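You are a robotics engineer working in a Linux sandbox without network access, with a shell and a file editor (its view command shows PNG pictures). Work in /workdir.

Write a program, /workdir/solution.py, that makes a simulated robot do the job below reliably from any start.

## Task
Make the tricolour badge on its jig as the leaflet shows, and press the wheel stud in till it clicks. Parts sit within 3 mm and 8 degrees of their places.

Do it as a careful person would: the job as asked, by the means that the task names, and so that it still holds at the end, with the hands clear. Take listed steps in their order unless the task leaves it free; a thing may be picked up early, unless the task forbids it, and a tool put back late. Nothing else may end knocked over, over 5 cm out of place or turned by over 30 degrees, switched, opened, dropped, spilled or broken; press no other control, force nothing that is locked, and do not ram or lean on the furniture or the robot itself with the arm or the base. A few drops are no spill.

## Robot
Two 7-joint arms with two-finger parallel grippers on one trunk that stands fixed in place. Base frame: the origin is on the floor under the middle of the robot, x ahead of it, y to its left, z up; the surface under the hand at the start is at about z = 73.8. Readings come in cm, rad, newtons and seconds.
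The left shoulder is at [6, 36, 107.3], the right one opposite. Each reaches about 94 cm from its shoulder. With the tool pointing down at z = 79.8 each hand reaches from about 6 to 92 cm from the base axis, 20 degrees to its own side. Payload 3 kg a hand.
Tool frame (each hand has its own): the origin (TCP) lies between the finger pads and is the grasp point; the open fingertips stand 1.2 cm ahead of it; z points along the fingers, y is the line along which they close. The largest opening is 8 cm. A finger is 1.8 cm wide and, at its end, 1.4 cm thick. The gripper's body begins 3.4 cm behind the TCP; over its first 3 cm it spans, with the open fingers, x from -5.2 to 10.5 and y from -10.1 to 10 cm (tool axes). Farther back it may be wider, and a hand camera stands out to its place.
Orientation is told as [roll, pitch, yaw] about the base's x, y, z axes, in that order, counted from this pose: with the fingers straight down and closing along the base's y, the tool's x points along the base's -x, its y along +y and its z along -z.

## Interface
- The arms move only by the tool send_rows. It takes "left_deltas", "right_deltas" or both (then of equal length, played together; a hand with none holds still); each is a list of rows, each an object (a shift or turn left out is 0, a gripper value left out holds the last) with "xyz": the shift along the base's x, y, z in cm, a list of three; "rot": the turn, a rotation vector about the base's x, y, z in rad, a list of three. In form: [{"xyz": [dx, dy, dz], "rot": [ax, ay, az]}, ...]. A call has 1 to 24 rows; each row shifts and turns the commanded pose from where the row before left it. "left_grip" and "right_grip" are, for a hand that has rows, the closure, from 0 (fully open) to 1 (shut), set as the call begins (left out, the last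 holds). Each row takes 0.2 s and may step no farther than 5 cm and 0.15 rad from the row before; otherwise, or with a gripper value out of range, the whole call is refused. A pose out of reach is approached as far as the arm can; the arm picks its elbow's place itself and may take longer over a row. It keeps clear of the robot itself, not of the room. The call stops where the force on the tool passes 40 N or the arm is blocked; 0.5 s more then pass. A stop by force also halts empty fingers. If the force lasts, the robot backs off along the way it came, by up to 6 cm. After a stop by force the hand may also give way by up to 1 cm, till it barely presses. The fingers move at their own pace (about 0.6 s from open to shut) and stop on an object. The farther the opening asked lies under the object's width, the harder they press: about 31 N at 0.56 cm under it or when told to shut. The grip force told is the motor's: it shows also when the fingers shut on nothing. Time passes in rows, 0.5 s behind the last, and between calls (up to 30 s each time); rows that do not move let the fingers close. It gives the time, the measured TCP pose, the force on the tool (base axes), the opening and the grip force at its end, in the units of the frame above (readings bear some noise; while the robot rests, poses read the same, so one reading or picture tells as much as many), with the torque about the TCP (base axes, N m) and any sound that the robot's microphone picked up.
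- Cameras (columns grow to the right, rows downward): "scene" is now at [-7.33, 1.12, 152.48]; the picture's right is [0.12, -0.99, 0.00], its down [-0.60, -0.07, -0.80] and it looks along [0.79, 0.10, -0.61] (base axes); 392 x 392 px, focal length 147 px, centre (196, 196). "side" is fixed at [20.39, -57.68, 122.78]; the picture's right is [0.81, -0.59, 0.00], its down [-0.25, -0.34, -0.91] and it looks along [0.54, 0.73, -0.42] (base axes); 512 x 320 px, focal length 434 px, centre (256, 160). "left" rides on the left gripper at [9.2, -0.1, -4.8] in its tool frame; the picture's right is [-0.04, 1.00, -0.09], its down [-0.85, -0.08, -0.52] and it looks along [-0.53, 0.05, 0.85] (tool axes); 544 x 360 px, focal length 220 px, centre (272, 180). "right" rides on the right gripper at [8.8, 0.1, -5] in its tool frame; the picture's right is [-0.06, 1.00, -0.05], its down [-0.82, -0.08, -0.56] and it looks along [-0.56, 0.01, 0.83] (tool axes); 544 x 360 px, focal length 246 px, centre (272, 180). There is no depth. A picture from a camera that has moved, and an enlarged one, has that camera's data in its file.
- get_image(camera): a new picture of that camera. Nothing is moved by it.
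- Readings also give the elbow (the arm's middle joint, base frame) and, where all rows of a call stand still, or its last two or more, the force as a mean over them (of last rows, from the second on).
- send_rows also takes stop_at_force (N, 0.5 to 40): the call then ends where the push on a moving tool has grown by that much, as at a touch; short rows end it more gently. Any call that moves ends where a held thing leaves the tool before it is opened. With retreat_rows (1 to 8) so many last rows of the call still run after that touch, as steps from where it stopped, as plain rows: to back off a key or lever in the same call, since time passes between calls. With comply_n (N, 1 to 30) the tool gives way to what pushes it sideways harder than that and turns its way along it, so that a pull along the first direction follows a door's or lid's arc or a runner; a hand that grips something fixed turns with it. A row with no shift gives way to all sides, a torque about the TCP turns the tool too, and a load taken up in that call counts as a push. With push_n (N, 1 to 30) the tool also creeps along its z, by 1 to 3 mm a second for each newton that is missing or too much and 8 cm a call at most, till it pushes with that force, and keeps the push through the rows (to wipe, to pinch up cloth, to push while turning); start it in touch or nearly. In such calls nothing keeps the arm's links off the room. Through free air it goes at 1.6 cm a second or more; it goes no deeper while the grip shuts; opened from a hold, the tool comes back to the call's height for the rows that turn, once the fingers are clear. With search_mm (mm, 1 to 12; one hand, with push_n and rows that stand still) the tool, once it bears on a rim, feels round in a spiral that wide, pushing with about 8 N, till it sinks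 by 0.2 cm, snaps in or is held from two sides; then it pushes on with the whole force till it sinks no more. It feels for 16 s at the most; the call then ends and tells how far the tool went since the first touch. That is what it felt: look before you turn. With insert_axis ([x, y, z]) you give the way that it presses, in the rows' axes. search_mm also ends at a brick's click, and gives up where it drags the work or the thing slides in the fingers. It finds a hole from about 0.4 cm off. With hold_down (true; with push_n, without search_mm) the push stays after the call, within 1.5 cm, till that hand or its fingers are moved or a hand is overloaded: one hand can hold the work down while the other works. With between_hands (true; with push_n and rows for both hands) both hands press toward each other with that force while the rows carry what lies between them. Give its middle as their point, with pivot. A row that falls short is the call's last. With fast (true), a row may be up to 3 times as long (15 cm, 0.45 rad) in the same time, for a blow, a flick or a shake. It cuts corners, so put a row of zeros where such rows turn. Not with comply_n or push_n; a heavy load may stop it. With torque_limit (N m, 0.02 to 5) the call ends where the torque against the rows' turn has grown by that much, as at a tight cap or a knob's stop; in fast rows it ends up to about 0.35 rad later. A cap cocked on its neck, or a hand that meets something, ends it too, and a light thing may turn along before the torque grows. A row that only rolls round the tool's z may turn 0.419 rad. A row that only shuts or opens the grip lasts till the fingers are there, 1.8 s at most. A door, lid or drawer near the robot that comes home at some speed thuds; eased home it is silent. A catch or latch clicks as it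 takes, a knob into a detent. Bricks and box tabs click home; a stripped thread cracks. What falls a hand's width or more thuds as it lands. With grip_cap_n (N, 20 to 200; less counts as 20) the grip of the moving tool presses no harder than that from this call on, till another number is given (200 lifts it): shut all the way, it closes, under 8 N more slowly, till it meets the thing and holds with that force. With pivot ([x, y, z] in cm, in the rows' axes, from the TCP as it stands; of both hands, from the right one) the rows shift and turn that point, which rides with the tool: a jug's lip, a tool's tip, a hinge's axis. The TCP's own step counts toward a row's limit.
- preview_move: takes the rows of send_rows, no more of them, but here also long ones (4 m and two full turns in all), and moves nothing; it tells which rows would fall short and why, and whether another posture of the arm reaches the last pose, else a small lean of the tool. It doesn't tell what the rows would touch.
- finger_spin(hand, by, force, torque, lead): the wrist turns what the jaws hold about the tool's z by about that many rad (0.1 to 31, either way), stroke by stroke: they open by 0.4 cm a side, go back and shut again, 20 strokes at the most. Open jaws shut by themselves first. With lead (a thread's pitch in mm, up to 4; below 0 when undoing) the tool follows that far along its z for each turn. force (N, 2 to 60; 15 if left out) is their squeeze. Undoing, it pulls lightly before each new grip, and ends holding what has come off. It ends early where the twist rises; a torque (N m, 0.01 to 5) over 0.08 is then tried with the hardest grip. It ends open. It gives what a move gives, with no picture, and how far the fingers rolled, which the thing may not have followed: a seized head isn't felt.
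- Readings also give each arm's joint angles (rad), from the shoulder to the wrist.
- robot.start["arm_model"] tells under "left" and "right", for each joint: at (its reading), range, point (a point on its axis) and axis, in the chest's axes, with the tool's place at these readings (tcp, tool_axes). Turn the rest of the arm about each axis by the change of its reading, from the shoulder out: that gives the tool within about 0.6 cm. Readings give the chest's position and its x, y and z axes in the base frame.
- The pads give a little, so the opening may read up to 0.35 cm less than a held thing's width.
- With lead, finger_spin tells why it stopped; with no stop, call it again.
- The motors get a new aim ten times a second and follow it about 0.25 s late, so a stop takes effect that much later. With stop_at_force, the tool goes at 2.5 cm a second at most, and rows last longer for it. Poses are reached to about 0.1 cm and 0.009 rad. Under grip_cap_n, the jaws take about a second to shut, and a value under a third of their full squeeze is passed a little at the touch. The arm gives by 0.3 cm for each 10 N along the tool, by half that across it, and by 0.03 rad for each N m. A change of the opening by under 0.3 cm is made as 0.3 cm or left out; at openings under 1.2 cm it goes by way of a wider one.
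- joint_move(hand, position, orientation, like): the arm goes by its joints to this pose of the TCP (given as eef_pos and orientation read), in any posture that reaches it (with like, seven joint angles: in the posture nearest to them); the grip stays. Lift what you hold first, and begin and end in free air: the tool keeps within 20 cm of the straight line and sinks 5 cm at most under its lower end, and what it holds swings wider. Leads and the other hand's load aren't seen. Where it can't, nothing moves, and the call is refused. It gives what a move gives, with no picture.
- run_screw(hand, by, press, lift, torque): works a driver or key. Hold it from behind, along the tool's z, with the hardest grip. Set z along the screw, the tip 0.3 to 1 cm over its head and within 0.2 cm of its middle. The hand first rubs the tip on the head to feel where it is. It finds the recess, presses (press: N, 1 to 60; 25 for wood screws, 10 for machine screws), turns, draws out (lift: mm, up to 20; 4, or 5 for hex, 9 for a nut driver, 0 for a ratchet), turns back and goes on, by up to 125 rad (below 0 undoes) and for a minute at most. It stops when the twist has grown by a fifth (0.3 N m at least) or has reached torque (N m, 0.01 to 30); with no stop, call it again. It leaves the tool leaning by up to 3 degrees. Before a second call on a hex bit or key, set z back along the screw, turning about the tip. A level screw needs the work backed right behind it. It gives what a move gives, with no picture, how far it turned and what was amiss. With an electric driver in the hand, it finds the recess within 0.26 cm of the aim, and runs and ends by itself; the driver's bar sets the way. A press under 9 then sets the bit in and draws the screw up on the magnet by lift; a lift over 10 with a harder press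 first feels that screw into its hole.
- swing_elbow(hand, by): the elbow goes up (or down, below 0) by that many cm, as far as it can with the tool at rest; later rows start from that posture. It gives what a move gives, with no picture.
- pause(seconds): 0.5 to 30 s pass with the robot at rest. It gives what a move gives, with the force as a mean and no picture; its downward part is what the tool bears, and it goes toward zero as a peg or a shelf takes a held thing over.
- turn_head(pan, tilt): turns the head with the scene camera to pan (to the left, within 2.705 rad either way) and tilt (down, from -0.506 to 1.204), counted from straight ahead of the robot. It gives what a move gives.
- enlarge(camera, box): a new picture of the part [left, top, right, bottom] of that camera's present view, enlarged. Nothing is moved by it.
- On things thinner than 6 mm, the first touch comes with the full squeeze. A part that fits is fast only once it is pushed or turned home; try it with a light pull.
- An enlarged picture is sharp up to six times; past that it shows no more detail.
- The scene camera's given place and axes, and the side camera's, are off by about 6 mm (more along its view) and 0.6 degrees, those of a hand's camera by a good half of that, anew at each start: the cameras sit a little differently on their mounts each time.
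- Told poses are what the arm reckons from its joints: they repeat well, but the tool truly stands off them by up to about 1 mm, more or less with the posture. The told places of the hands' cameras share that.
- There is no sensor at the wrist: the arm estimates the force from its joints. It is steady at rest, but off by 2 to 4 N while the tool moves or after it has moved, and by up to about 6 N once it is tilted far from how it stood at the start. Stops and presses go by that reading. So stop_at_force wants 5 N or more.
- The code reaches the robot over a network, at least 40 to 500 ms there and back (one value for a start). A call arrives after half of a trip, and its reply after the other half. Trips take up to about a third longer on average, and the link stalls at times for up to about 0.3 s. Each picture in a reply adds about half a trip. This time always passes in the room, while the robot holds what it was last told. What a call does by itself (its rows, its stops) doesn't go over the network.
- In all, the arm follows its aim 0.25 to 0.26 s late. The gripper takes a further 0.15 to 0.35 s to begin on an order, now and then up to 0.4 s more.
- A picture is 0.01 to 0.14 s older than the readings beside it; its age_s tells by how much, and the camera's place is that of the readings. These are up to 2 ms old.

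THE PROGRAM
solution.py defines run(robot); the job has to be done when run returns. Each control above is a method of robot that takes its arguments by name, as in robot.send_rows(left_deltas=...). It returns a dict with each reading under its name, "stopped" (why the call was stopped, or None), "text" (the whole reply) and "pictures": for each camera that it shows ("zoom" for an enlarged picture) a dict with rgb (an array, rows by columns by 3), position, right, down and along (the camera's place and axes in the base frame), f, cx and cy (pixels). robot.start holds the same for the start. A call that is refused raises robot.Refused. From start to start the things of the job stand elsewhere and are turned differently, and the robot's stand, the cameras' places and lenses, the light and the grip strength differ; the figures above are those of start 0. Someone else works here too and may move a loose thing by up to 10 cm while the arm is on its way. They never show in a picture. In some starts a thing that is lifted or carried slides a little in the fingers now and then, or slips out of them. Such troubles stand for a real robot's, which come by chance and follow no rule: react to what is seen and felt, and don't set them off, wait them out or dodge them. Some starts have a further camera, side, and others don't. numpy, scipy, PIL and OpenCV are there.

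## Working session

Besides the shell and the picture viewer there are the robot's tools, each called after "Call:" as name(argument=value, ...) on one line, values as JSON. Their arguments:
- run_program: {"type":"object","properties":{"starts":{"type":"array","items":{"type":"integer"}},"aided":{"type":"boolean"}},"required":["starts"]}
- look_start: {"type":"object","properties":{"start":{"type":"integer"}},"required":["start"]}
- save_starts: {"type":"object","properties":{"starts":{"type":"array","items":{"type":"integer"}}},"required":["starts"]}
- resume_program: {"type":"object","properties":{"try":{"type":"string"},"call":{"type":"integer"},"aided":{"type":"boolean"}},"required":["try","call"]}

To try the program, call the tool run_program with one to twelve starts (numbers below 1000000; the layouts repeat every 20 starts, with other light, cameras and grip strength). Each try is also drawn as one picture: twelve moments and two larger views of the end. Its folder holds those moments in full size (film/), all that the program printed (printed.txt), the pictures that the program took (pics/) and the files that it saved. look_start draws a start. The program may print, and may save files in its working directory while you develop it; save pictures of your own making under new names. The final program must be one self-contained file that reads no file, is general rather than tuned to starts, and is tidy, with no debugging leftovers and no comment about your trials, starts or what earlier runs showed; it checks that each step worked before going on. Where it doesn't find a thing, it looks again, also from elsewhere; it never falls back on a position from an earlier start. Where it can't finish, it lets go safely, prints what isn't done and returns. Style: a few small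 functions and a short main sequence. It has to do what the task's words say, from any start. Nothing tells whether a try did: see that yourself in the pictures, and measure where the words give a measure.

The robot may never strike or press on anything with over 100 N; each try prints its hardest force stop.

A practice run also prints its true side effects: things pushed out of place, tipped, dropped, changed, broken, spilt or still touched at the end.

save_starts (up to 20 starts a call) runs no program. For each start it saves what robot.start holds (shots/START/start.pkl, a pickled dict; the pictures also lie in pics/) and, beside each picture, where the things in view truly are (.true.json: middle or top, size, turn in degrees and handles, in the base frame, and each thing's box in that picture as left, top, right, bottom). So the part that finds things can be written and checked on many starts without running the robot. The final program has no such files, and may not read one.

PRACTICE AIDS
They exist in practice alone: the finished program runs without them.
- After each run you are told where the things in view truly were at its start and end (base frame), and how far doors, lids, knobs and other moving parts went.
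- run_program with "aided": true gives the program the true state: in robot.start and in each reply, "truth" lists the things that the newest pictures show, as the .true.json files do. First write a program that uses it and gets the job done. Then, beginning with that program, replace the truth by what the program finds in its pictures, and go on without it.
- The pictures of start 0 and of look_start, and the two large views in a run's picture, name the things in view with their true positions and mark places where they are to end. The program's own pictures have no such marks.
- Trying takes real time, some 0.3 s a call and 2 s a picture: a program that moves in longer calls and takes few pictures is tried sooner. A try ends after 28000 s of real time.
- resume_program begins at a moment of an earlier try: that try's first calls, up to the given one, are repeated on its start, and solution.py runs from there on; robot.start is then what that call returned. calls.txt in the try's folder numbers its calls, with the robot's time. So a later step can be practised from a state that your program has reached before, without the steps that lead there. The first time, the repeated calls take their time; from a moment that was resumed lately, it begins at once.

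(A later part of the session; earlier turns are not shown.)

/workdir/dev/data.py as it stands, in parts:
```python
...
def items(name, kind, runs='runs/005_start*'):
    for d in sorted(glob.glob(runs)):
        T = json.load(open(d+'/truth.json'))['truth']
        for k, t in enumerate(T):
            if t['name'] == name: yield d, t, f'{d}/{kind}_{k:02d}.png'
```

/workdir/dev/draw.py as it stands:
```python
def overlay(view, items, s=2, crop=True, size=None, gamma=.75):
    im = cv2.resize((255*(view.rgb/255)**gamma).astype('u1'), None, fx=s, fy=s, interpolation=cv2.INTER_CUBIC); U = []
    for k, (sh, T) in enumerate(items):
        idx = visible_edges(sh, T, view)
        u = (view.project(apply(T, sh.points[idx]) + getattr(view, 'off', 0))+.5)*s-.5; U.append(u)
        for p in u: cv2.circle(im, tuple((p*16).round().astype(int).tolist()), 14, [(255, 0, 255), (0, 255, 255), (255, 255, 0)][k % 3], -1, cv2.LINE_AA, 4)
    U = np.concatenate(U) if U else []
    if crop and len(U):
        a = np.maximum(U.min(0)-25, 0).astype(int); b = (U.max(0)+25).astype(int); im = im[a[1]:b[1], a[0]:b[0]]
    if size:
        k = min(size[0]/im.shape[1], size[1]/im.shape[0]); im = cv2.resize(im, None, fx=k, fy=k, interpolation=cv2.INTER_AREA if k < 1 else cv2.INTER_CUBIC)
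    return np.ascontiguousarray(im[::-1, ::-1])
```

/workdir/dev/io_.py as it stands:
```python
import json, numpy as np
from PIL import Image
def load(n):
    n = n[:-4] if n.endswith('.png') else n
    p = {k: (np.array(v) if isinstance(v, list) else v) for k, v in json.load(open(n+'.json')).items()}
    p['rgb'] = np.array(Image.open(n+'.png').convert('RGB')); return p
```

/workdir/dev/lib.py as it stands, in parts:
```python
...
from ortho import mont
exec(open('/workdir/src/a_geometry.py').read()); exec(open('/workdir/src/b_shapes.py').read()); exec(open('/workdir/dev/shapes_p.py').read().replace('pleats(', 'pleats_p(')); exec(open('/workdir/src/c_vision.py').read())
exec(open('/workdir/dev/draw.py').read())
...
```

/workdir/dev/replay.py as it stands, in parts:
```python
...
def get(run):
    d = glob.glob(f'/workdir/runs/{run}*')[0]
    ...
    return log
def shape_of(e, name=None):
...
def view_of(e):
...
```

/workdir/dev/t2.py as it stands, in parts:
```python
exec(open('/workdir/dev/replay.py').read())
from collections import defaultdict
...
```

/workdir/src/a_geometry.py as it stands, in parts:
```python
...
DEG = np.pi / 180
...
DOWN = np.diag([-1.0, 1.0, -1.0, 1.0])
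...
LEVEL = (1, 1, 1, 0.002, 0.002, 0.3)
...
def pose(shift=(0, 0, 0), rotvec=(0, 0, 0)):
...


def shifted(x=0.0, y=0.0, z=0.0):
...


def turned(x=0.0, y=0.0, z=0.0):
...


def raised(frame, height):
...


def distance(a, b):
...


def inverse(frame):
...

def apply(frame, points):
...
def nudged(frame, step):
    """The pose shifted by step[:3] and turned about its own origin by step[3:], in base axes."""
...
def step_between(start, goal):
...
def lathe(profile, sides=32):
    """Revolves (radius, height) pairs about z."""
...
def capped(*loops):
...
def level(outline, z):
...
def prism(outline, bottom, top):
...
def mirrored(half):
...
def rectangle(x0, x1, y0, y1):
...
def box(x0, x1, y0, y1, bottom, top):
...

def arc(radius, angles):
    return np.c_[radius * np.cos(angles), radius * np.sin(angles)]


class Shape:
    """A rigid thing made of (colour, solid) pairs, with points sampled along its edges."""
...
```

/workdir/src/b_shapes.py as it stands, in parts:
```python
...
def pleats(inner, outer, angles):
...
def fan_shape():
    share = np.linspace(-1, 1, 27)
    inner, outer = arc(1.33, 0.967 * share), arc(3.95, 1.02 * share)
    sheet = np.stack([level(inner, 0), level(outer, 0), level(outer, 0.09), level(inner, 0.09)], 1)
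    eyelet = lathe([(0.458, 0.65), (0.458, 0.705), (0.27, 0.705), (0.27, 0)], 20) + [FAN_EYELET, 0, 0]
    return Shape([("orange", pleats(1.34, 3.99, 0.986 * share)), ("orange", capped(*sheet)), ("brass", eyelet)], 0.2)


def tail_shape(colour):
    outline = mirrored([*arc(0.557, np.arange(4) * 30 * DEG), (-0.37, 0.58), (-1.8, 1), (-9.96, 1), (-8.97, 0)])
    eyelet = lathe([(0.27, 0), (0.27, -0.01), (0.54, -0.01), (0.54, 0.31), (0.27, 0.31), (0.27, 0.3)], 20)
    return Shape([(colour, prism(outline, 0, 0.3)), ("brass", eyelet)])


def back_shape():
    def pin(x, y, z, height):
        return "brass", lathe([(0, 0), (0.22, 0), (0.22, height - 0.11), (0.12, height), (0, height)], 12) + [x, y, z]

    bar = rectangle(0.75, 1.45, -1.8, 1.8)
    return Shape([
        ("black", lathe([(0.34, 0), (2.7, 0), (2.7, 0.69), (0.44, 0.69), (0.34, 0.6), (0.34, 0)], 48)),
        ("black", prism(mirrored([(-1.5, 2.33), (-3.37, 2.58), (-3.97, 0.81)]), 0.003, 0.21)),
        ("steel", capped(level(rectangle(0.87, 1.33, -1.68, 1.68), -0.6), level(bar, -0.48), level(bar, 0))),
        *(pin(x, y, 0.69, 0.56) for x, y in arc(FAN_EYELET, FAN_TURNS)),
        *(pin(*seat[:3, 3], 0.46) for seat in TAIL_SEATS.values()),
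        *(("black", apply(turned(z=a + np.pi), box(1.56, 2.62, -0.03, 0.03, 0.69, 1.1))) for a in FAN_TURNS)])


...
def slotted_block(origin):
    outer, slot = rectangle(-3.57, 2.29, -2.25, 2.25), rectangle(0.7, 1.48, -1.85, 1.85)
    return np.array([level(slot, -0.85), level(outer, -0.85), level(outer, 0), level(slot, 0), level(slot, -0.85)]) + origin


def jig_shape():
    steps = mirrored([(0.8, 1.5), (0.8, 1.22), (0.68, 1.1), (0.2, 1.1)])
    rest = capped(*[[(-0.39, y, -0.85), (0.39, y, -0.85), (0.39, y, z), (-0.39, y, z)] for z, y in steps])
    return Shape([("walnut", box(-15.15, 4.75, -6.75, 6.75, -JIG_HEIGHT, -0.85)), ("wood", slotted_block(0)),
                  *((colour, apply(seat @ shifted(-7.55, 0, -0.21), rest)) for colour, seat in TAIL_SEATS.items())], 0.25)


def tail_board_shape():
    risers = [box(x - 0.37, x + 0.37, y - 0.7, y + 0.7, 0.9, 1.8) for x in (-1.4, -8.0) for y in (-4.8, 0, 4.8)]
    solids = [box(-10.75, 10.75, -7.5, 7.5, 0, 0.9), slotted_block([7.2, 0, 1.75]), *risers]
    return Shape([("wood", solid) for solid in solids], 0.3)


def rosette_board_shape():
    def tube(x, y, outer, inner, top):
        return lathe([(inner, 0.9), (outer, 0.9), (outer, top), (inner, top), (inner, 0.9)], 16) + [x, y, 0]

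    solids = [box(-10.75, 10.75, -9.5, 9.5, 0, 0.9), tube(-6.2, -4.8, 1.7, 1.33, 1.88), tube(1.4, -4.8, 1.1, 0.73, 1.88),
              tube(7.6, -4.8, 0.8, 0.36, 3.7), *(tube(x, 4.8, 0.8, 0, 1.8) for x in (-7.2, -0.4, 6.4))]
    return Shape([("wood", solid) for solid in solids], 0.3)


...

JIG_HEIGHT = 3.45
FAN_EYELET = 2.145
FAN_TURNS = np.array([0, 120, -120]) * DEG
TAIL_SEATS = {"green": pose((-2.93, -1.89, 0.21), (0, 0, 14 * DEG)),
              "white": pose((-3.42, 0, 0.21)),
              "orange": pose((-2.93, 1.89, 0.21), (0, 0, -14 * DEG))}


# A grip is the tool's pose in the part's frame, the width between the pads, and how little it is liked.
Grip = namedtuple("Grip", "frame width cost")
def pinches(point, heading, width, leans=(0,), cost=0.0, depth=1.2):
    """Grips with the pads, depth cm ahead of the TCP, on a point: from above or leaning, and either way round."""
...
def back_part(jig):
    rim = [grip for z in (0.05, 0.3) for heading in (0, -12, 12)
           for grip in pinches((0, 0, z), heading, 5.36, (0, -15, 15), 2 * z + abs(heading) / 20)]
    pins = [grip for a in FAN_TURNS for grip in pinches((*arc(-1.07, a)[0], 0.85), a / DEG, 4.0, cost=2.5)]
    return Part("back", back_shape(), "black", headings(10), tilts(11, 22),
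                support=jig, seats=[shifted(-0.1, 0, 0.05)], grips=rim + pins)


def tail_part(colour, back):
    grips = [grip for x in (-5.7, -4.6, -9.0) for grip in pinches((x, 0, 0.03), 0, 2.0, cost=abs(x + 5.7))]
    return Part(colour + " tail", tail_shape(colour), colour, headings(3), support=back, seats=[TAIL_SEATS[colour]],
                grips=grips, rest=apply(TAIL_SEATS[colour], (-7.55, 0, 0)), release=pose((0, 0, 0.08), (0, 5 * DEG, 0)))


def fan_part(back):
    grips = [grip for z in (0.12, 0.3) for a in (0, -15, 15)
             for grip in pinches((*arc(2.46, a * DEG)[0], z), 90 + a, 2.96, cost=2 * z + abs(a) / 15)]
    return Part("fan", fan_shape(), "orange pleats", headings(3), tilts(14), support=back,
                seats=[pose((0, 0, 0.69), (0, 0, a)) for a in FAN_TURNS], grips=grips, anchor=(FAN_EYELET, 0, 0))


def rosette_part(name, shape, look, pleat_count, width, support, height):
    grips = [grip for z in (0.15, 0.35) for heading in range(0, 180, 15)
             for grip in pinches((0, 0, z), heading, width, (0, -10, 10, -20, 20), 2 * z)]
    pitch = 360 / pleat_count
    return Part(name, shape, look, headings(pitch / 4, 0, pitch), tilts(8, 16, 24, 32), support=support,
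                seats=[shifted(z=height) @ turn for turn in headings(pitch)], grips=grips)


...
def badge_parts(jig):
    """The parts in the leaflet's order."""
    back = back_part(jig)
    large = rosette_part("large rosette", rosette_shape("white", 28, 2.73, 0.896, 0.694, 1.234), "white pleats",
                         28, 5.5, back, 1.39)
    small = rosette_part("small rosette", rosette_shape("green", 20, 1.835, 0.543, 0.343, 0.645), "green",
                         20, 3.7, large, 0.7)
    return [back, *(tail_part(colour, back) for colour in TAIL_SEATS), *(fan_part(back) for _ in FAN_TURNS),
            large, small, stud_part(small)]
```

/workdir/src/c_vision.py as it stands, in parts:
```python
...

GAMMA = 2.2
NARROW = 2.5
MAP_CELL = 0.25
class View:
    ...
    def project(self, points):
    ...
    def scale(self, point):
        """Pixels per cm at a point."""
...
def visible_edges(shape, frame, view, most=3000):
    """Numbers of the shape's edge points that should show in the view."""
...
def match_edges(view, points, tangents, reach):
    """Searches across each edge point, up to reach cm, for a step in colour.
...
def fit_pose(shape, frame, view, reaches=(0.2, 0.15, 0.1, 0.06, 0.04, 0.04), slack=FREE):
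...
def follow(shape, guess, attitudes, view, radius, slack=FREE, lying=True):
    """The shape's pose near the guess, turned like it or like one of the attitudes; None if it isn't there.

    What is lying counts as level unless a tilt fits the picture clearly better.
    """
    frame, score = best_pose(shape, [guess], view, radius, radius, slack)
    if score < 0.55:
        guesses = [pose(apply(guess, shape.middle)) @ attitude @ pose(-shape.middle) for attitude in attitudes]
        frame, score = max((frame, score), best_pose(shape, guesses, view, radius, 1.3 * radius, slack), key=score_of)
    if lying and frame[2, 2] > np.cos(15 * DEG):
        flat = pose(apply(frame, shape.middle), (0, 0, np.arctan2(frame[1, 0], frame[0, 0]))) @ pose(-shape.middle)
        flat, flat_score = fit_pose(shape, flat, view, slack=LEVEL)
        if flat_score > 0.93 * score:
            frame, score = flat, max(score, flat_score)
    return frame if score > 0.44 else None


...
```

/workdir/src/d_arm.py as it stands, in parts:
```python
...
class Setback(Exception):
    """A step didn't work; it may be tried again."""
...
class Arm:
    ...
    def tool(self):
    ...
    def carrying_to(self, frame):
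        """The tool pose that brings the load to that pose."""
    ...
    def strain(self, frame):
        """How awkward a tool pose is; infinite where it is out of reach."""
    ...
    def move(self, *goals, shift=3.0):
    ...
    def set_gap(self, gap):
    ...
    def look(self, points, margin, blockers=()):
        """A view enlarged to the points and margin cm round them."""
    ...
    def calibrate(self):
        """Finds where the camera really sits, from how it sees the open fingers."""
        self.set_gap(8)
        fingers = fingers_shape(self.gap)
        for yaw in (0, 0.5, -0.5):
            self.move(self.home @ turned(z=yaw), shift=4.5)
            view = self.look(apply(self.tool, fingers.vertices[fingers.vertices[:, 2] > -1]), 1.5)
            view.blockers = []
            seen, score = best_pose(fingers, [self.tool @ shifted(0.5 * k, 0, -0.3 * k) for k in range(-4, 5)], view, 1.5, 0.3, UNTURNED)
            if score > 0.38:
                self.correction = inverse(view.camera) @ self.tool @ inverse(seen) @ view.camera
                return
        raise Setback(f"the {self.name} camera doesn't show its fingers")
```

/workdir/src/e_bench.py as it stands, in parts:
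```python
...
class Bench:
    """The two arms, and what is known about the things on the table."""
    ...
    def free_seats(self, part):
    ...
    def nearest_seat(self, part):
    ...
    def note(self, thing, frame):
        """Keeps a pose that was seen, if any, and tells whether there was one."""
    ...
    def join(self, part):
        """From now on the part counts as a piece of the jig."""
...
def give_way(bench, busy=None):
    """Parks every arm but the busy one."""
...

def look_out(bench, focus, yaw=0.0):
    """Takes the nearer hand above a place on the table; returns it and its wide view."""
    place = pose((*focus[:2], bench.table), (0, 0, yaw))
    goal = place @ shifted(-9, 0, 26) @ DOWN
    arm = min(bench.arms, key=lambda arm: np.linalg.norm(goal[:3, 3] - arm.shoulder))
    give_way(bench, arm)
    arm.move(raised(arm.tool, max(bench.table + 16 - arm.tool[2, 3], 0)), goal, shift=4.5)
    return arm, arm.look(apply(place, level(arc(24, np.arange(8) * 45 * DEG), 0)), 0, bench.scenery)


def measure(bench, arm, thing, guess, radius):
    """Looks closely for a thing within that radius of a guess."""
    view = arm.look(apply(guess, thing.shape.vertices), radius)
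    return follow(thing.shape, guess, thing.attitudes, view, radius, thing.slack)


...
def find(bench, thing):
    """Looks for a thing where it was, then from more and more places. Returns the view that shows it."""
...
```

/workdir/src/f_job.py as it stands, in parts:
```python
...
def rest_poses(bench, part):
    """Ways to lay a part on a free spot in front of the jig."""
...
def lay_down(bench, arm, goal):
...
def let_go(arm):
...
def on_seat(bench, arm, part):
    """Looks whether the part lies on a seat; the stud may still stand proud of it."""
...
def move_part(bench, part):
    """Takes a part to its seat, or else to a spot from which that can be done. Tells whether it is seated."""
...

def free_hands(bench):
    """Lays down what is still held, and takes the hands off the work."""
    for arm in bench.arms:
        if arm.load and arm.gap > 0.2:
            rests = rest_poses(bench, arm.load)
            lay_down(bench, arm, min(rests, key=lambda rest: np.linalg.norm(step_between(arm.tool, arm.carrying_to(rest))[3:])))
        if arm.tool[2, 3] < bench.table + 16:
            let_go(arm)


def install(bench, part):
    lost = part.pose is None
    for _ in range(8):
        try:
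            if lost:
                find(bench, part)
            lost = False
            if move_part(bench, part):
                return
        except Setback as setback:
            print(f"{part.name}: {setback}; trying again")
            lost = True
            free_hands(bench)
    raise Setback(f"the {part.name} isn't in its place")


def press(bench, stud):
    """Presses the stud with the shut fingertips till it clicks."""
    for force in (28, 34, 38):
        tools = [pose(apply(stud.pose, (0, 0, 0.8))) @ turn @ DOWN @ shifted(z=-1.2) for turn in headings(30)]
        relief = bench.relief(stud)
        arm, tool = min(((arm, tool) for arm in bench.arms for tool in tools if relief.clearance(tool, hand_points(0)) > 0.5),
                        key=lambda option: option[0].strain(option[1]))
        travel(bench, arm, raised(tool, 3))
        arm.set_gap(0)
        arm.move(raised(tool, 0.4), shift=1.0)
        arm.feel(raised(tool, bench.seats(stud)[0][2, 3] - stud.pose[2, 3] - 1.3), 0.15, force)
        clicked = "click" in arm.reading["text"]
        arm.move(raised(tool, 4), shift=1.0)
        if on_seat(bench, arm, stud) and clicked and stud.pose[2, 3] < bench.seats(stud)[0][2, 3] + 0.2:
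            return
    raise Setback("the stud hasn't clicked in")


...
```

```bash
cd /workdir && cat > dev/ba.py <<'E'
exec(open('/workdir/dev/replay.py').read())
def slab(x0, x1, y0, y1, bottom, top, r):
    a = np.arange(4) * 30 * DEG
    rings = [*zip(r * (1 - np.sin(a)), bottom + r * (1 - np.cos(a))), *zip(r * (1 - np.cos(a)), top - r * (1 - np.sin(a)))]
    return capped(*(level(rectangle(x0 + d, x1 - d, y0 + d, y1 - d), z) for d, z in rings))
D = dict(jx0=-15.1, jx1=4.9, jy=6.8, jz0=-3.5, jz1=-0.9, jr=0.25, bx0=-3.47, bx1=2.39, by=2.25, bz=0.0, sx0=0.7, sx1=1.48, sy=1.85,
         rx=-7.5, rh=0.39, rw=1.5, rt=0.8, ri=1.1, rf=0.2, rc=0.12, ra=14.0,
         bh=0.69, hole=0.34, p1x=-1.5, p1y=2.33, p2x=-3.37, p2y=2.58, p3x=-3.97, p3y=0.81, ph=0.21, pr=0.22, fe=2.145, fph=0.56, tph=0.46, t0=-3.42, t1x=-2.93, t1y=1.89,
         tr=0.557, tl=-9.96, tn=-8.97, tw=1.0, ts=-1.8, tt=0.3, te=0.54, th=0.27,
         fi=1.33, fo=3.95, fai=0.967, fao=1.02, fpi=1.34, fpo=3.99, fpa=0.986, fey=2.145, fer=0.458, feh=0.27, ftop=0.7, flow=0.1,
         z_tail=0.0, z_fan=0.0, z_large=0.0, z_small=0.0, z_wheel=0.0)
def seats(d): return {"green": pose((d['t1x'], -d['t1y'], d['ph']), (0, 0, d['ra']*DEG)), "white": pose((d['t0'], 0, d['ph'])), "orange": pose((d['t1x'], d['t1y'], d['ph']), (0, 0, -d['ra']*DEG))}
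def m_jig(d):
    steps = mirrored([(d['rt'], d['rw']), (d['rt'], d['ri']+d['rc']), (d['rt']-d['rc'], d['ri']), (d['rf'], d['ri'])]); h = d['rh']; z0 = d['jz1']
    rest = capped(*[[(-h, y, z0), (h, y, z0), (h, y, z), (-h, y, z)] for z, y in steps])
    outer, slot = rectangle(d['bx0'], d['bx1'], -d['by'], d['by']), rectangle(d['sx0'], d['sx1'], -d['sy'], d['sy'])
    blk = np.array([level(slot, z0), level(outer, z0), level(outer, d['bz']), level(slot, d['bz']), level(slot, z0)])
    return Shape([("w", slab(d['jx0'], d['jx1'], -d['jy'], d['jy'], d['jz0'], z0, d['jr'])), ("w", blk), *((c, apply(s @ shifted(d['rx'], 0, -d['ph']), rest)) for c, s in seats(d).items())], 0.25)
def m_back(d):
    def pin(x, y, z, height): r = d['pr']; return "brass", lathe([(0, 0), (r, 0), (r, height - 0.11), (r-0.1, height), (0, height)], 12) + [x, y, z]
    bar = rectangle(0.75, 1.45, -1.8, 1.8); h = d['bh']; o = d['hole']
    return Shape([("black", lathe([(o, 0), (2.7, 0), (2.7, h), (o+.1, h), (o, h-.09), (o, 0)], 48)),
        ("black", prism(mirrored([(d['p1x'], d['p1y']), (d['p2x'], d['p2y']), (d['p3x'], d['p3y'])]), 0.003, d['ph'])),
        *(pin(x, y, h, d['fph']) for x, y in arc(d['fe'], FAN_TURNS)), *(pin(*s[:3, 3], d['tph']) for s in seats(d).values()),
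        *(("black", apply(turned(z=a + np.pi), box(1.56, 2.62, -0.03, 0.03, h, 1.1))) for a in FAN_TURNS)])
def m_tail(d):
    outline = mirrored([*arc(d['tr'], np.arange(4) * 30 * DEG), (-0.37, 0.58), (d['ts'], d['tw']), (d['tl'], d['tw']), (d['tn'], 0)]); t = d['tt']; h = d['th']; e = d['te']
    return Shape([('c', prism(outline, 0, t)), ("brass", lathe([(h, 0), (h, -0.01), (e, -0.01), (e, t+.01), (h, t+.01), (h, t)], 20))])
def m_fan(d):
    share = np.linspace(-1, 1, 27); inner, outer = arc(d['fi'], d['fai'] * share), arc(d['fo'], d['fao'] * share)
    sheet = np.stack([level(inner, 0), level(outer, 0), level(outer, 0.09), level(inner, 0.09)], 1)
    eyelet = lathe([(d['fer'], 0.65), (d['fer'], 0.705), (d['feh'], 0.705), (d['feh'], 0)], 20) + [d['fey'], 0, 0]
    p = pleats(d['fpi'], d['fpo'], d['fpa'] * share); p[..., 2] = d['flow'] + (p[..., 2]-.1)/.6*(d['ftop']-d['flow'])
    return Shape([("o", p), ("o", capped(*sheet)), ("brass", eyelet)], 0.2)
MAKE = dict(jig=m_jig, back=m_back, tail=m_tail, fan=m_fan, large=lambda d: PARTS['large rosette'].shape, small=lambda d: PARTS['small rosette'].shape)
kind = lambda n: 'tail' if 'tail' in n else n.split()[0]
FIX = ['bz', 'p1x', 'p1y', 'z_wheel']
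free = [k for k in D if k not in FIX]
views, offs = [], {}
for run in sys.argv[1:]:
    L = get(run); J = [e for e in L.values() if e['name'] == 'jig' and max(e['scores']) > 0.35]
    for e in J:
        if 'line_up' in str(L.get(e['n']-1, {}).get('who')): continue
        comps = []
        for k, (n, o) in enumerate(e['on_jig']):
            if k and (run, k) not in offs:
                z = dict(back=0, tail=.21, fan=.69, large=1.39, small=2.09)[kind(n)]
                yaw = np.arctan2(o[1, 0], o[0, 0]); offs[run, k] = [kind(n), pose((o[0, 3]+float(os.environ.get('DX', .1)), o[1, 3], z), (0, 0, yaw))]
            comps.append((run, k) if k else None)
        views.append([view_of(e), e['T'] @ shifted(-float(os.environ.get('DX', .1)), 0, float(os.environ.get('DX', .1))/2), comps, run, e['n']])
print(len(views), 'views', len(offs), 'offsets')
okeys = list(offs); nf = len(free); N = nf + 3*len(okeys) + 6*len(views); d0 = np.array([D[k] for k in free])
for reach in (.2, .15, .1, .08, .06, .05, .04, .04):
    sh = {k: m(D) for k, m in MAKE.items()}; dP = {k: {} for k in sh}
    for i, p in enumerate(free):
        for k, s in sh.items():
            if k in ('large', 'small'): continue
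            V = MAKE[k]({**D, p: D[p]+1e-4}).vertices
            if abs(V - s.vertices).max() > 0: dP[k][i] = (V[s.edges[:, 0]]*(1-s.share) + V[s.edges[:, 1]]*s.share - s.points)/1e-4
    H, g = np.zeros((N, N)), np.zeros(N); sc = {k: [] for k in sh}
    for iv, (v, T, comps, run, n) in enumerate(views):
        place = lambda c: np.eye(4) if c is None else raised(offs[c][1], D.get('z_'+offs[c][0], 0))
        kk = lambda c: 'jig' if c is None else offs[c][0]
        base = list(v.blockers)
        for c in comps:
            s = sh[kk(c)]; O = place(c)
            v.blockers = base + [(sh[kk(o)], T @ place(o)) for o in comps if o != c]
            idx = visible_edges(s, T @ O, v, 700); v.blockers = base
            if len(idx) < 10: continue
            P = s.points[idx]; found, ac, w = match_edges(v, apply(T @ O, P), s.tangents[idx] @ (T @ O)[:3, :3].T, reach); px = v.scale(apply(T @ O, P.mean(0)))
            f = lambda T, O, P: ((v.project(apply(T @ O, P))-found)*ac).sum(1)/px
            e = f(T, O, P); cols, Jc = [], []
            for i, dp in dP[kk(c)].items(): cols.append(i); Jc.append(f(T, O, P+1e-4*dp[idx]))
            if c:
                for j, ax in enumerate((0, 1, 5)): cols.append(nf+3*okeys.index(c)+j); Jc.append(f(T, nudged(O, 1e-4*np.eye(6)[ax]), P))
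                if 'z_'+kk(c) in free: cols.append(free.index('z_'+kk(c))); Jc.append(f(T, raised(O, 1e-4), P))
            for j in range(6): cols.append(nf+3*len(okeys)+6*iv+j); Jc.append(f(nudged(T, 1e-4*np.eye(6)[j]), O, P))
            Jc = (np.array(Jc).T - e[:, None])/1e-4; tr = w/(1+(e/max(reach/3, .5/px))**2)/.1**2
            H[np.ix_(cols, cols)] += Jc.T @ (tr[:, None]*Jc); g[cols] += Jc.T @ (tr*e)
            sc[kk(c)].append(np.mean(w*np.exp(-(e/max(.03, 1/px))**2)))
    prior = np.r_[np.full(nf, 1/.1**2), np.full(N-nf, 1.)]; g[:nf] += (np.array([D[k] for k in free])-d0)/.1**2
    x = -1.3*np.linalg.solve(H+np.diag(prior), g)
    for i, k in enumerate(free): D[k] += x[i]
    for i, c in enumerate(okeys): a = x[nf+3*i:nf+3*i+3]; offs[c][1] = nudged(offs[c][1], np.array([a[0], a[1], 0, 0, 0, a[2]]))
    for i, vw in enumerate(views): vw[1] = nudged(vw[1], x[nf+3*len(okeys)+6*i:][:6])
    print(reach, {k: round(float(np.mean(s)), 3) for k, s in sc.items() if s}, flush=True)
print({k: round(float(v), 3) for k, v in D.items()})
for c in okeys:
    o = offs[c][1] if c[1] == 1 else inverse(offs[c[0], 1][1]) @ offs[c][1]
    print(c, offs[c][0], apply(o, (D['fey'], 0, 0)) if offs[c][0] == 'fan' else o[:3, 3], round(np.arctan2(o[1, 0], o[0, 0])/DEG, 1))
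E
time python dev/ba.py 009_start22 009_start24 008_start21 006_start21
```

```text
41 views 11 offsets
0.2 {'jig': 0.328, 'back': 0.482, 'tail': 0.537, 'fan': 0.379}
0.15 {'jig': 0.616, 'back': 0.538, 'tail': 0.587, 'fan': 0.501}
0.1 {'jig': 0.665, 'back': 0.559, 'tail': 0.607, 'fan': 0.512}
0.08 {'jig': 0.675, 'back': 0.569, 'tail': 0.623, 'fan': 0.514}
0.06 {'jig': 0.678, 'back': 0.571, 'tail': 0.645, 'fan': 0.504}
0.05 {'jig': 0.683, 'back': 0.571, 'tail': 0.665, 'fan': 0.507}
0.04 {'jig': 0.685, 'back': 0.571, 'tail': 0.669, 'fan': 0.508}
0.04 {'jig': 0.686, 'back': 0.571, 'tail': 0.673, 'fan': 0.51}
{'jx0': -15.121, 'jx1': 4.879, 'jy': 6.817, 'jz0': -3.548, 'jz1': -0.78, 'jr': 0.28, 'bx0': -3.53, 'bx1': 2.341, 'by': 2.241, 'bz': 0.0, 'sx0': 0.728, 'sx1': 1.501, 'sy': 1.86, 'rx': -7.451, 'rh': 0.402, 'rw': 1.502, 'rt': 0.788, 'ri': 1.101, 'rf': 0.177, 'rc': 0.123, 'ra': 14.028, 'bh': 0.692, 'hole': 0.332, 'p1x': -1.5, 'p1y': 2.33, 'p2x': -3.373, 'p2y': 2.594, 'p3x': -3.981, 'p3y': 0.822, 'ph': 0.237, 'pr': 0.218, 'fe': 2.152, 'fph': 0.568, 'tph': 0.455, 't0': -3.447, 't1x': -2.948, 't1y': 1.916, 'tr': 0.548, 'tl': -10.022, 'tn': -9.021, 'tw': 1.003, 'ts': -1.793, 'tt': 0.303, 'te': 0.53, 'th': 0.273, 'fi': 1.331, 'fo': 3.962, 'fai': 0.969, 'fao': 1.024, 'fpi': 1.344, 'fpo': 4.029, 'fpa': 0.991, 'fey': 2.144, 'fer': 0.461, 'feh': 0.269, 'ftop': 0.706, 'flow': 0.085, 'z_tail': 0.027, 'z_fan': -0.016, 'z_large': 0.0, 'z_small': 0.0, 'z_wheel': 0.0}
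('009_start22', 1) back [0.1  0.04 0.  ] 0.0
('009_start22', 2) tail [-2.92 -1.88  0.21] 14.5
('009_start22', 3) tail [-3.4   0.04  0.21] 0.4
('009_start22', 4) tail [-2.95  1.89  0.21] -13.7
('009_start22', 5) fan [-1.07 -1.93  0.69] -120.0
('009_start24', 1) back [0.04 0.04 0.  ] 0.2
('008_start21', 1) back [0.05 0.05 0.  ] -0.2
('008_start21', 2) tail [-2.98 -1.91  0.21] 14.0
('008_start21', 3) tail [-3.39 -0.06  0.21] -0.4
('006_start21', 1) back [0.05 0.02 0.  ] -0.3
('006_start21', 2) tail [-2.97 -1.89  0.21] 13.8
real	0m7.808s
user	0m7.066s
sys	0m0.719s
```

```bash
cd /workdir && python - <<'E'
s=open('src/a_geometry.py').read()
s=s.replace('''def arc(radius''','''def slab(x0, x1, y0, y1, bottom, top, radius):
    """A box with rounded edges."""
    x, z = (radius - arc(radius, np.arange(4) * 30 * DEG)).T
    rings = [*zip(z, bottom + x), *zip(x, top - z)]
    return capped(*(level(rectangle(x0 + d, x1 - d, y0 + d, y1 - d), height) for d, height in rings))


def arc(radius''')
open('src/a_geometry.py','w').write(s)
s=open('src/b_shapes.py').read()
s=s.replace("box(-15.15, 4.75, -6.75, 6.75, -JIG_HEIGHT, -0.85)","slab(-15.15, 4.83, -6.8, 6.8, -JIG_HEIGHT, -0.79, 0.28)").replace("JIG_HEIGHT = 3.45","JIG_HEIGHT = 3.5")
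s=s.replace("level(slot, -0.85), level(outer, -0.85), level(outer, 0), level(slot, 0), level(slot, -0.85)","level(slot, -0.8), level(outer, -0.8), level(outer, 0), level(slot, 0), level(slot, -0.8)")
s=s.replace("rectangle(0.7, 1.48, -1.85, 1.85)","rectangle(0.68, 1.46, -1.85, 1.85)")
s=s.replace("(-0.39, y, -0.85), (0.39, y, -0.85), (0.39, y, z), (-0.39, y, z)","(-0.4, y, -0.8), (0.4, y, -0.8), (0.4, y, z), (-0.4, y, z)")
s=s.replace("shifted(-7.55, 0, -0.21)","shifted(-7.5, 0, -0.235)").replace("(-7.55, 0, 0)","(-7.5, 0, 0)")
s=s.replace("(-2.93, -1.89, 0.21)","(-2.94, -1.91, 0.22)").replace("(-3.42, 0, 0.21)","(-3.44, 0, 0.22)").replace("(-2.93, 1.89, 0.21)","(-2.94, 1.91, 0.22)").replace("0.003, 0.21)","0.003, 0.22)")
s=s.replace("arc(0.557,","arc(0.55,").replace("(-9.96, 1), (-8.97, 0)","(-10, 1), (-9, 0)").replace("(0.54, -0.01), (0.54, 0.31)","(0.53, -0.01), (0.53, 0.31)")
s=s.replace("pleats(1.34, 3.99, 0.986 * share)","pleats(1.34, 4.01, 0.988 * share)")
s=s.replace("seats=[shifted(-0.1, 0, 0.05)]","seats=[np.eye(4)]")
open('src/b_shapes.py','w').write(s)
E
cat > dev/t3.py <<'E'
exec(open('/workdir/dev/replay.py').read())
E = [e for run in ('009_start22','009_start24','008_start21') for e in get(run).values() if 'board' in e['name'] and max(e['scores'])>.45]
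for top in (0.9, 0.95, 1.0):
  for r in (0, .08, .15, .22, .3):
    out = []
    for e in E:
        s = shape_of(e); y = 7.5 if 'tail' in e['name'] else 9.5
        s = Shape([('w', slab(-10.75, 10.75, -y, y, 0, top, r) if r else box(-10.75, 10.75, -y, y, 0, top))] + s.solids[1:], .3)
        T, sc = fit_pose(s, e['T'], view_of(e), slack=LEVEL); out.append((sc, T[2, 3]))
    print(top, r, np.array(out).T.ravel())
E
python dev/t3.py
```

```text
0.9 0 [ 0.51  0.55  0.57  0.52  0.5   0.43 73.28 73.14 74.76 74.64 74.47 74.45]
0.9 0.08 [ 0.5   0.51  0.62  0.52  0.55  0.4  73.35 73.2  74.82 74.7  74.53 74.49]
0.9 0.15 [ 0.55  0.5   0.63  0.51  0.53  0.37 73.41 73.26 74.87 74.75 74.59 74.56]
0.9 0.22 [ 0.54  0.46  0.61  0.48  0.53  0.35 73.47 73.33 74.93 74.81 74.65 74.63]
0.9 0.3 [ 0.53  0.4   0.57  0.44  0.52  0.32 73.54 73.42 74.99 74.89 74.73 74.7 ]
0.95 0 [ 0.48  0.55  0.57  0.54  0.48  0.43 73.23 73.1  74.71 74.59 74.41 74.41]
0.95 0.08 [ 0.57  0.58  0.65  0.54  0.56  0.44 73.3  73.15 74.78 74.66 74.49 74.45]
0.95 0.15 [ 0.59  0.58  0.64  0.55  0.58  0.46 73.36 73.22 74.83 74.71 74.55 74.51]
0.95 0.22 [ 0.59  0.56  0.66  0.54  0.58  0.39 73.43 73.28 74.89 74.77 74.61 74.57]
0.95 0.3 [ 0.57  0.5   0.65  0.5   0.5   0.39 73.5  73.36 74.95 74.83 74.67 74.65]
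1.0 0 [ 0.48  0.48  0.57  0.48  0.46  0.38 73.17 73.05 74.65 74.53 74.36 74.36]
1.0 0.08 [ 0.5   0.51  0.62  0.55  0.53  0.42 73.25 73.11 74.73 74.61 74.44 74.41]
1.0 0.15 [ 0.58  0.52  0.65  0.56  0.57  0.44 73.31 73.18 74.79 74.67 74.5  74.47]
1.0 0.22 [ 0.59  0.58  0.64  0.56  0.56  0.38 73.38 73.24 74.84 74.72 74.56 74.54]
1.0 0.3 [ 0.58  0.55  0.65  0.54  0.57  0.41 73.45 73.31 74.9  74.79 74.63 74.61]
```

```bash
cd /workdir && python - <<'E'
s=open('src/b_shapes.py').read()
s=s.replace("box(-10.75, 10.75, -7.5, 7.5, 0, 0.9)","slab(-10.75, 10.75, -7.5, 7.5, 0, 0.95, 0.15)").replace("box(-10.75, 10.75, -9.5, 9.5, 0, 0.9)","slab(-10.75, 10.75, -9.5, 9.5, 0, 0.95, 0.15)")
s=s.replace('''    grips = [grip for z in (0.12, 0.3) for a in (0, -15, 15)
             for grip in pinches((*arc(2.46, a * DEG)[0], z), 90 + a, 2.96, cost=2 * z + abs(a) / 15)]''','''    grips = [grip for z in (0.12, 0.36) for a in (0, -13, 13, -26, 26)
             for grip in pinches((*arc(2.46, a * DEG)[0], z), 90 + a, 2.96, LEANS, 2 * z + abs(a) / 15)]''')
s=s.replace("(0, -10, 10, -20, 20), 2 * z)","LEANS, 2 * z)").replace("5.36, (0, -15, 15),","5.36, LEANS,").replace("0, 2.0, cost=abs(x + 5.7))","0, 2.0, LEANS[:3], abs(x + 5.7))")
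s=s.replace("# A grip is the tool's","LEANS = (0, -10, 10, -20, 20, -30, 30)\n\n# A grip is the tool's")
open('src/b_shapes.py','w').write(s)

s=open('src/c_vision.py').read()
s=s.replace("if score < 0.55:","if score < SURE:").replace("score > 0.44 else","score > FOUND else").replace("GAMMA = 2.2\n","FOUND, SURE = 0.38, 0.5  # scores of a fit\nGAMMA = 2.2\n")
open('src/c_vision.py','w').write(s)

s=open('src/e_bench.py').read()
a=s.index('def look_out'); b=s.index('def measure')
s=s[:a]+'''def hover(bench, place, height):
    """Takes the nearer hand to where its camera looks at a place from that height, and returns its arm."""
    goal = place @ shifted(-9, 0, height) @ DOWN
    arm = min(bench.arms, key=lambda arm: np.linalg.norm(goal[:3, 3] - arm.shoulder))
    give_way(bench, arm)
    arm.move(*(raised(end, max(bench.table + 16 - end[2, 3], 0)) for end in (arm.tool, goal)), goal, shift=4.5)
    return arm


def look_out(bench, focus, yaw=0.0):
    """A wide view of a place on the table, and the arm that takes it."""
    place = pose((*focus[:2], bench.table), (0, 0, yaw))
    arm = hover(bench, place, 26)
    return arm, arm.look(apply(place, level(arc(24, np.arange(8) * 45 * DEG), 0)), 0, bench.scenery)


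'''+s[b:]
open('src/e_bench.py','w').write(s)

s=open('src/f_job.py').read()
a=s.index('def free_hands'); b=s.index('def press')
s=s[:a]+'''def free_hands(bench):
    """Lays down what is still held, and takes the hands off the work."""
    for arm in bench.arms:
        if arm.load:
            arm.set_gap(0)
        if arm.load and arm.gap > 0.2:
            rests = rest_poses(bench, arm.load)
            lay_down(bench, arm, min(rests, key=lambda rest: np.linalg.norm(step_between(arm.tool, arm.carrying_to(rest))[3:])))
        if arm.load or arm.tool[2, 3] < bench.table + 12:
            let_go(arm)


def turns_up_seated(bench, part):
    """Finds a part that was lost from sight; tells whether it has dropped onto its seat."""
    find(bench, part)
    if distance(part.pose, bench.nearest_seat(part)) > 2:
        return False
    arm = hover(bench, bench.jig.pose @ shifted(4), 9)
    arm.set_gap(8)
    return on_seat(bench, arm, part)


def install(bench, part):
    lost = part.pose is None
    for _ in range(12):
        try:
            if lost and turns_up_seated(bench, part) or move_part(bench, part):
                return
            lost = False
        except Setback as setback:
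            print(f"{part.name}: {setback}; trying again")
            lost = True
            free_hands(bench)
    raise Setback(f"the {part.name} isn't in its place")


'''+s[b:]
open('src/f_job.py','w').write(s)
s=open('src/d_arm.py').read()
s=s.replace("if score > 0.38:","if score > 0.33:")
open('src/d_arm.py','w').write(s)
E
cat > dev/t4.py <<'E'
exec(open('/workdir/dev/replay.py').read())
import json, types
for s in range(20):
    robot = types.SimpleNamespace(start=pickle.load(open(f'/workdir/shots/{s}/start.pkl', 'rb')))
    T = {t['name']: t for f in glob.glob(f'/workdir/shots/{s}/pics/*.true.json') for d in [json.load(open(f))] for t in (d if isinstance(d, list) else d['things'])}
    b = Bench(robot); j = T['badge jig']
    b.note(b.jig, pose(j['centre'], (0, 0, (j['yaw']+90)*DEG)) @ shifted(5.2, 0, 1.35)); out = []
    for p in b.parts:
        seats = b.free_seats(p)[:1] if p.name == 'fan' else b.free_seats(p)
        out.append([min(a.strain(st @ p.release @ g.frame)+g.cost for g in p.grips for st in seats[::3] if 'stud' not in p.name or .6 < -g.frame[2, 2] < .72 and g.width < 3) for a in b.arms])
        p.pose = seats[0]; b.on_jig[p] = inverse(b.jig.pose) @ p.pose
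    print(s, b.jig.pose[:2, 3].round(), ' '.join(f'{l:.1f}/{r:.1f}' for l, r in out))
E
python dev/t4.py; ./build.sh dev
```

```text
0 [77. 10.] 0.2/2.1 0.0/0.5 0.0/0.6 0.0/1.3 0.9/4.2 0.2/1.9 0.3/2.3 0.3/1.9 0.3/1.8 2.9/2.9
1 [69.  2.] 0.1/0.2 0.0/0.1 0.0/0.1 0.0/0.0 0.3/0.2 0.2/0.3 0.3/0.3 0.3/0.3 0.3/0.3 2.9/2.9
2 [76. -1.] 0.7/0.7 0.0/0.0 0.0/0.1 0.0/0.1 2.2/1.5 0.7/0.8 0.8/0.4 0.8/0.8 0.8/0.8 2.9/2.9
3 [71. -7.] 0.6/0.1 0.0/0.0 0.0/0.1 0.0/0.1 1.6/0.2 0.4/0.2 0.7/0.3 0.8/0.3 0.8/0.3 2.9/2.9
4 [72.  9.] 0.1/1.1 0.0/0.0 0.0/0.1 0.0/0.3 0.3/2.7 0.2/1.1 0.2/1.1 0.3/1.2 0.3/1.2 2.9/2.9
5 [67.  3.] 0.1/0.2 0.0/0.0 0.0/0.1 0.0/0.1 0.3/0.2 0.2/0.2 0.2/0.3 0.3/0.3 0.3/0.3 2.9/2.9
6 [74. -6.] 0.9/0.2 0.0/0.1 0.0/0.1 0.0/0.1 3.1/0.5 0.8/0.3 0.8/0.3 1.0/0.3 1.0/0.3 2.9/2.9
7 [68. -1.] 0.1/0.2 0.0/0.0 0.0/0.1 0.0/0.1 0.3/0.2 0.2/0.3 0.2/0.3 0.3/0.3 0.3/0.3 2.9/2.9
8 [78.  9.] 0.6/2.7 0.0/0.6 0.0/1.2 0.0/inf 1.8/3.5 0.4/2.3 0.5/3.6 0.8/2.0 0.7/2.0 2.9/2.9
9 [75. -2.] 0.7/0.5 0.0/0.0 0.0/0.1 0.0/0.1 2.1/1.1 0.6/0.6 0.8/0.3 0.8/0.6 0.8/0.6 2.9/2.9
10 [73.  9.] 0.1/1.2 0.0/0.0 0.0/0.1 0.0/0.5 0.3/2.6 0.2/1.2 0.3/1.1 0.3/1.3 0.3/1.3 2.9/2.9
11 [74.  5.] 0.1/0.9 0.0/0.0 0.0/0.1 0.0/0.1 0.5/1.7 0.2/0.9 0.3/0.7 0.3/0.8 0.3/0.8 2.9/2.9
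12 [68.  4.] 0.1/0.2 0.0/0.0 0.0/0.1 0.0/0.1 0.3/0.3 0.2/0.3 0.3/0.3 0.3/0.3 0.3/0.3 2.9/2.9
13 [75.  9.] 0.1/1.5 0.0/0.0 0.0/0.3 0.0/0.7 0.6/3.4 0.2/1.4 0.2/1.6 0.3/1.4 0.3/1.4 2.9/2.9
14 [72. -1.] 0.2/0.2 0.0/0.0 0.0/0.1 0.0/0.1 0.9/0.6 0.2/0.2 0.4/0.3 0.4/0.3 0.4/0.3 2.9/2.9
15 [77.  3.] 0.6/1.3 0.0/0.0 0.0/0.1 0.0/0.6 1.8/2.5 0.5/1.3 0.8/1.2 0.8/1.3 0.8/1.3 2.9/2.9
16 [68.  1.] 0.1/0.2 0.0/0.0 0.0/0.1 0.0/0.1 0.3/0.2 0.2/0.3 0.2/0.3 0.3/0.3 0.3/0.3 2.9/2.9
17 [73. -4.] 0.6/0.2 0.0/0.0 0.0/0.1 0.0/0.1 1.7/0.4 0.4/0.3 0.8/0.3 0.8/0.3 0.8/0.3 2.9/2.9
18 [65.  1.] 0.1/0.2 0.0/0.0 0.0/0.1 0.0/0.1 0.3/0.2 0.2/0.2 0.2/0.3 0.3/0.3 0.3/0.3 2.9/2.9
19 [76. -8.] 1.5/0.1 0.6/0.0 0.2/0.0 0.0/0.1 3.5/0.7 1.5/0.2 1.4/0.3 1.4/0.3 1.4/0.3 2.9/2.9
```

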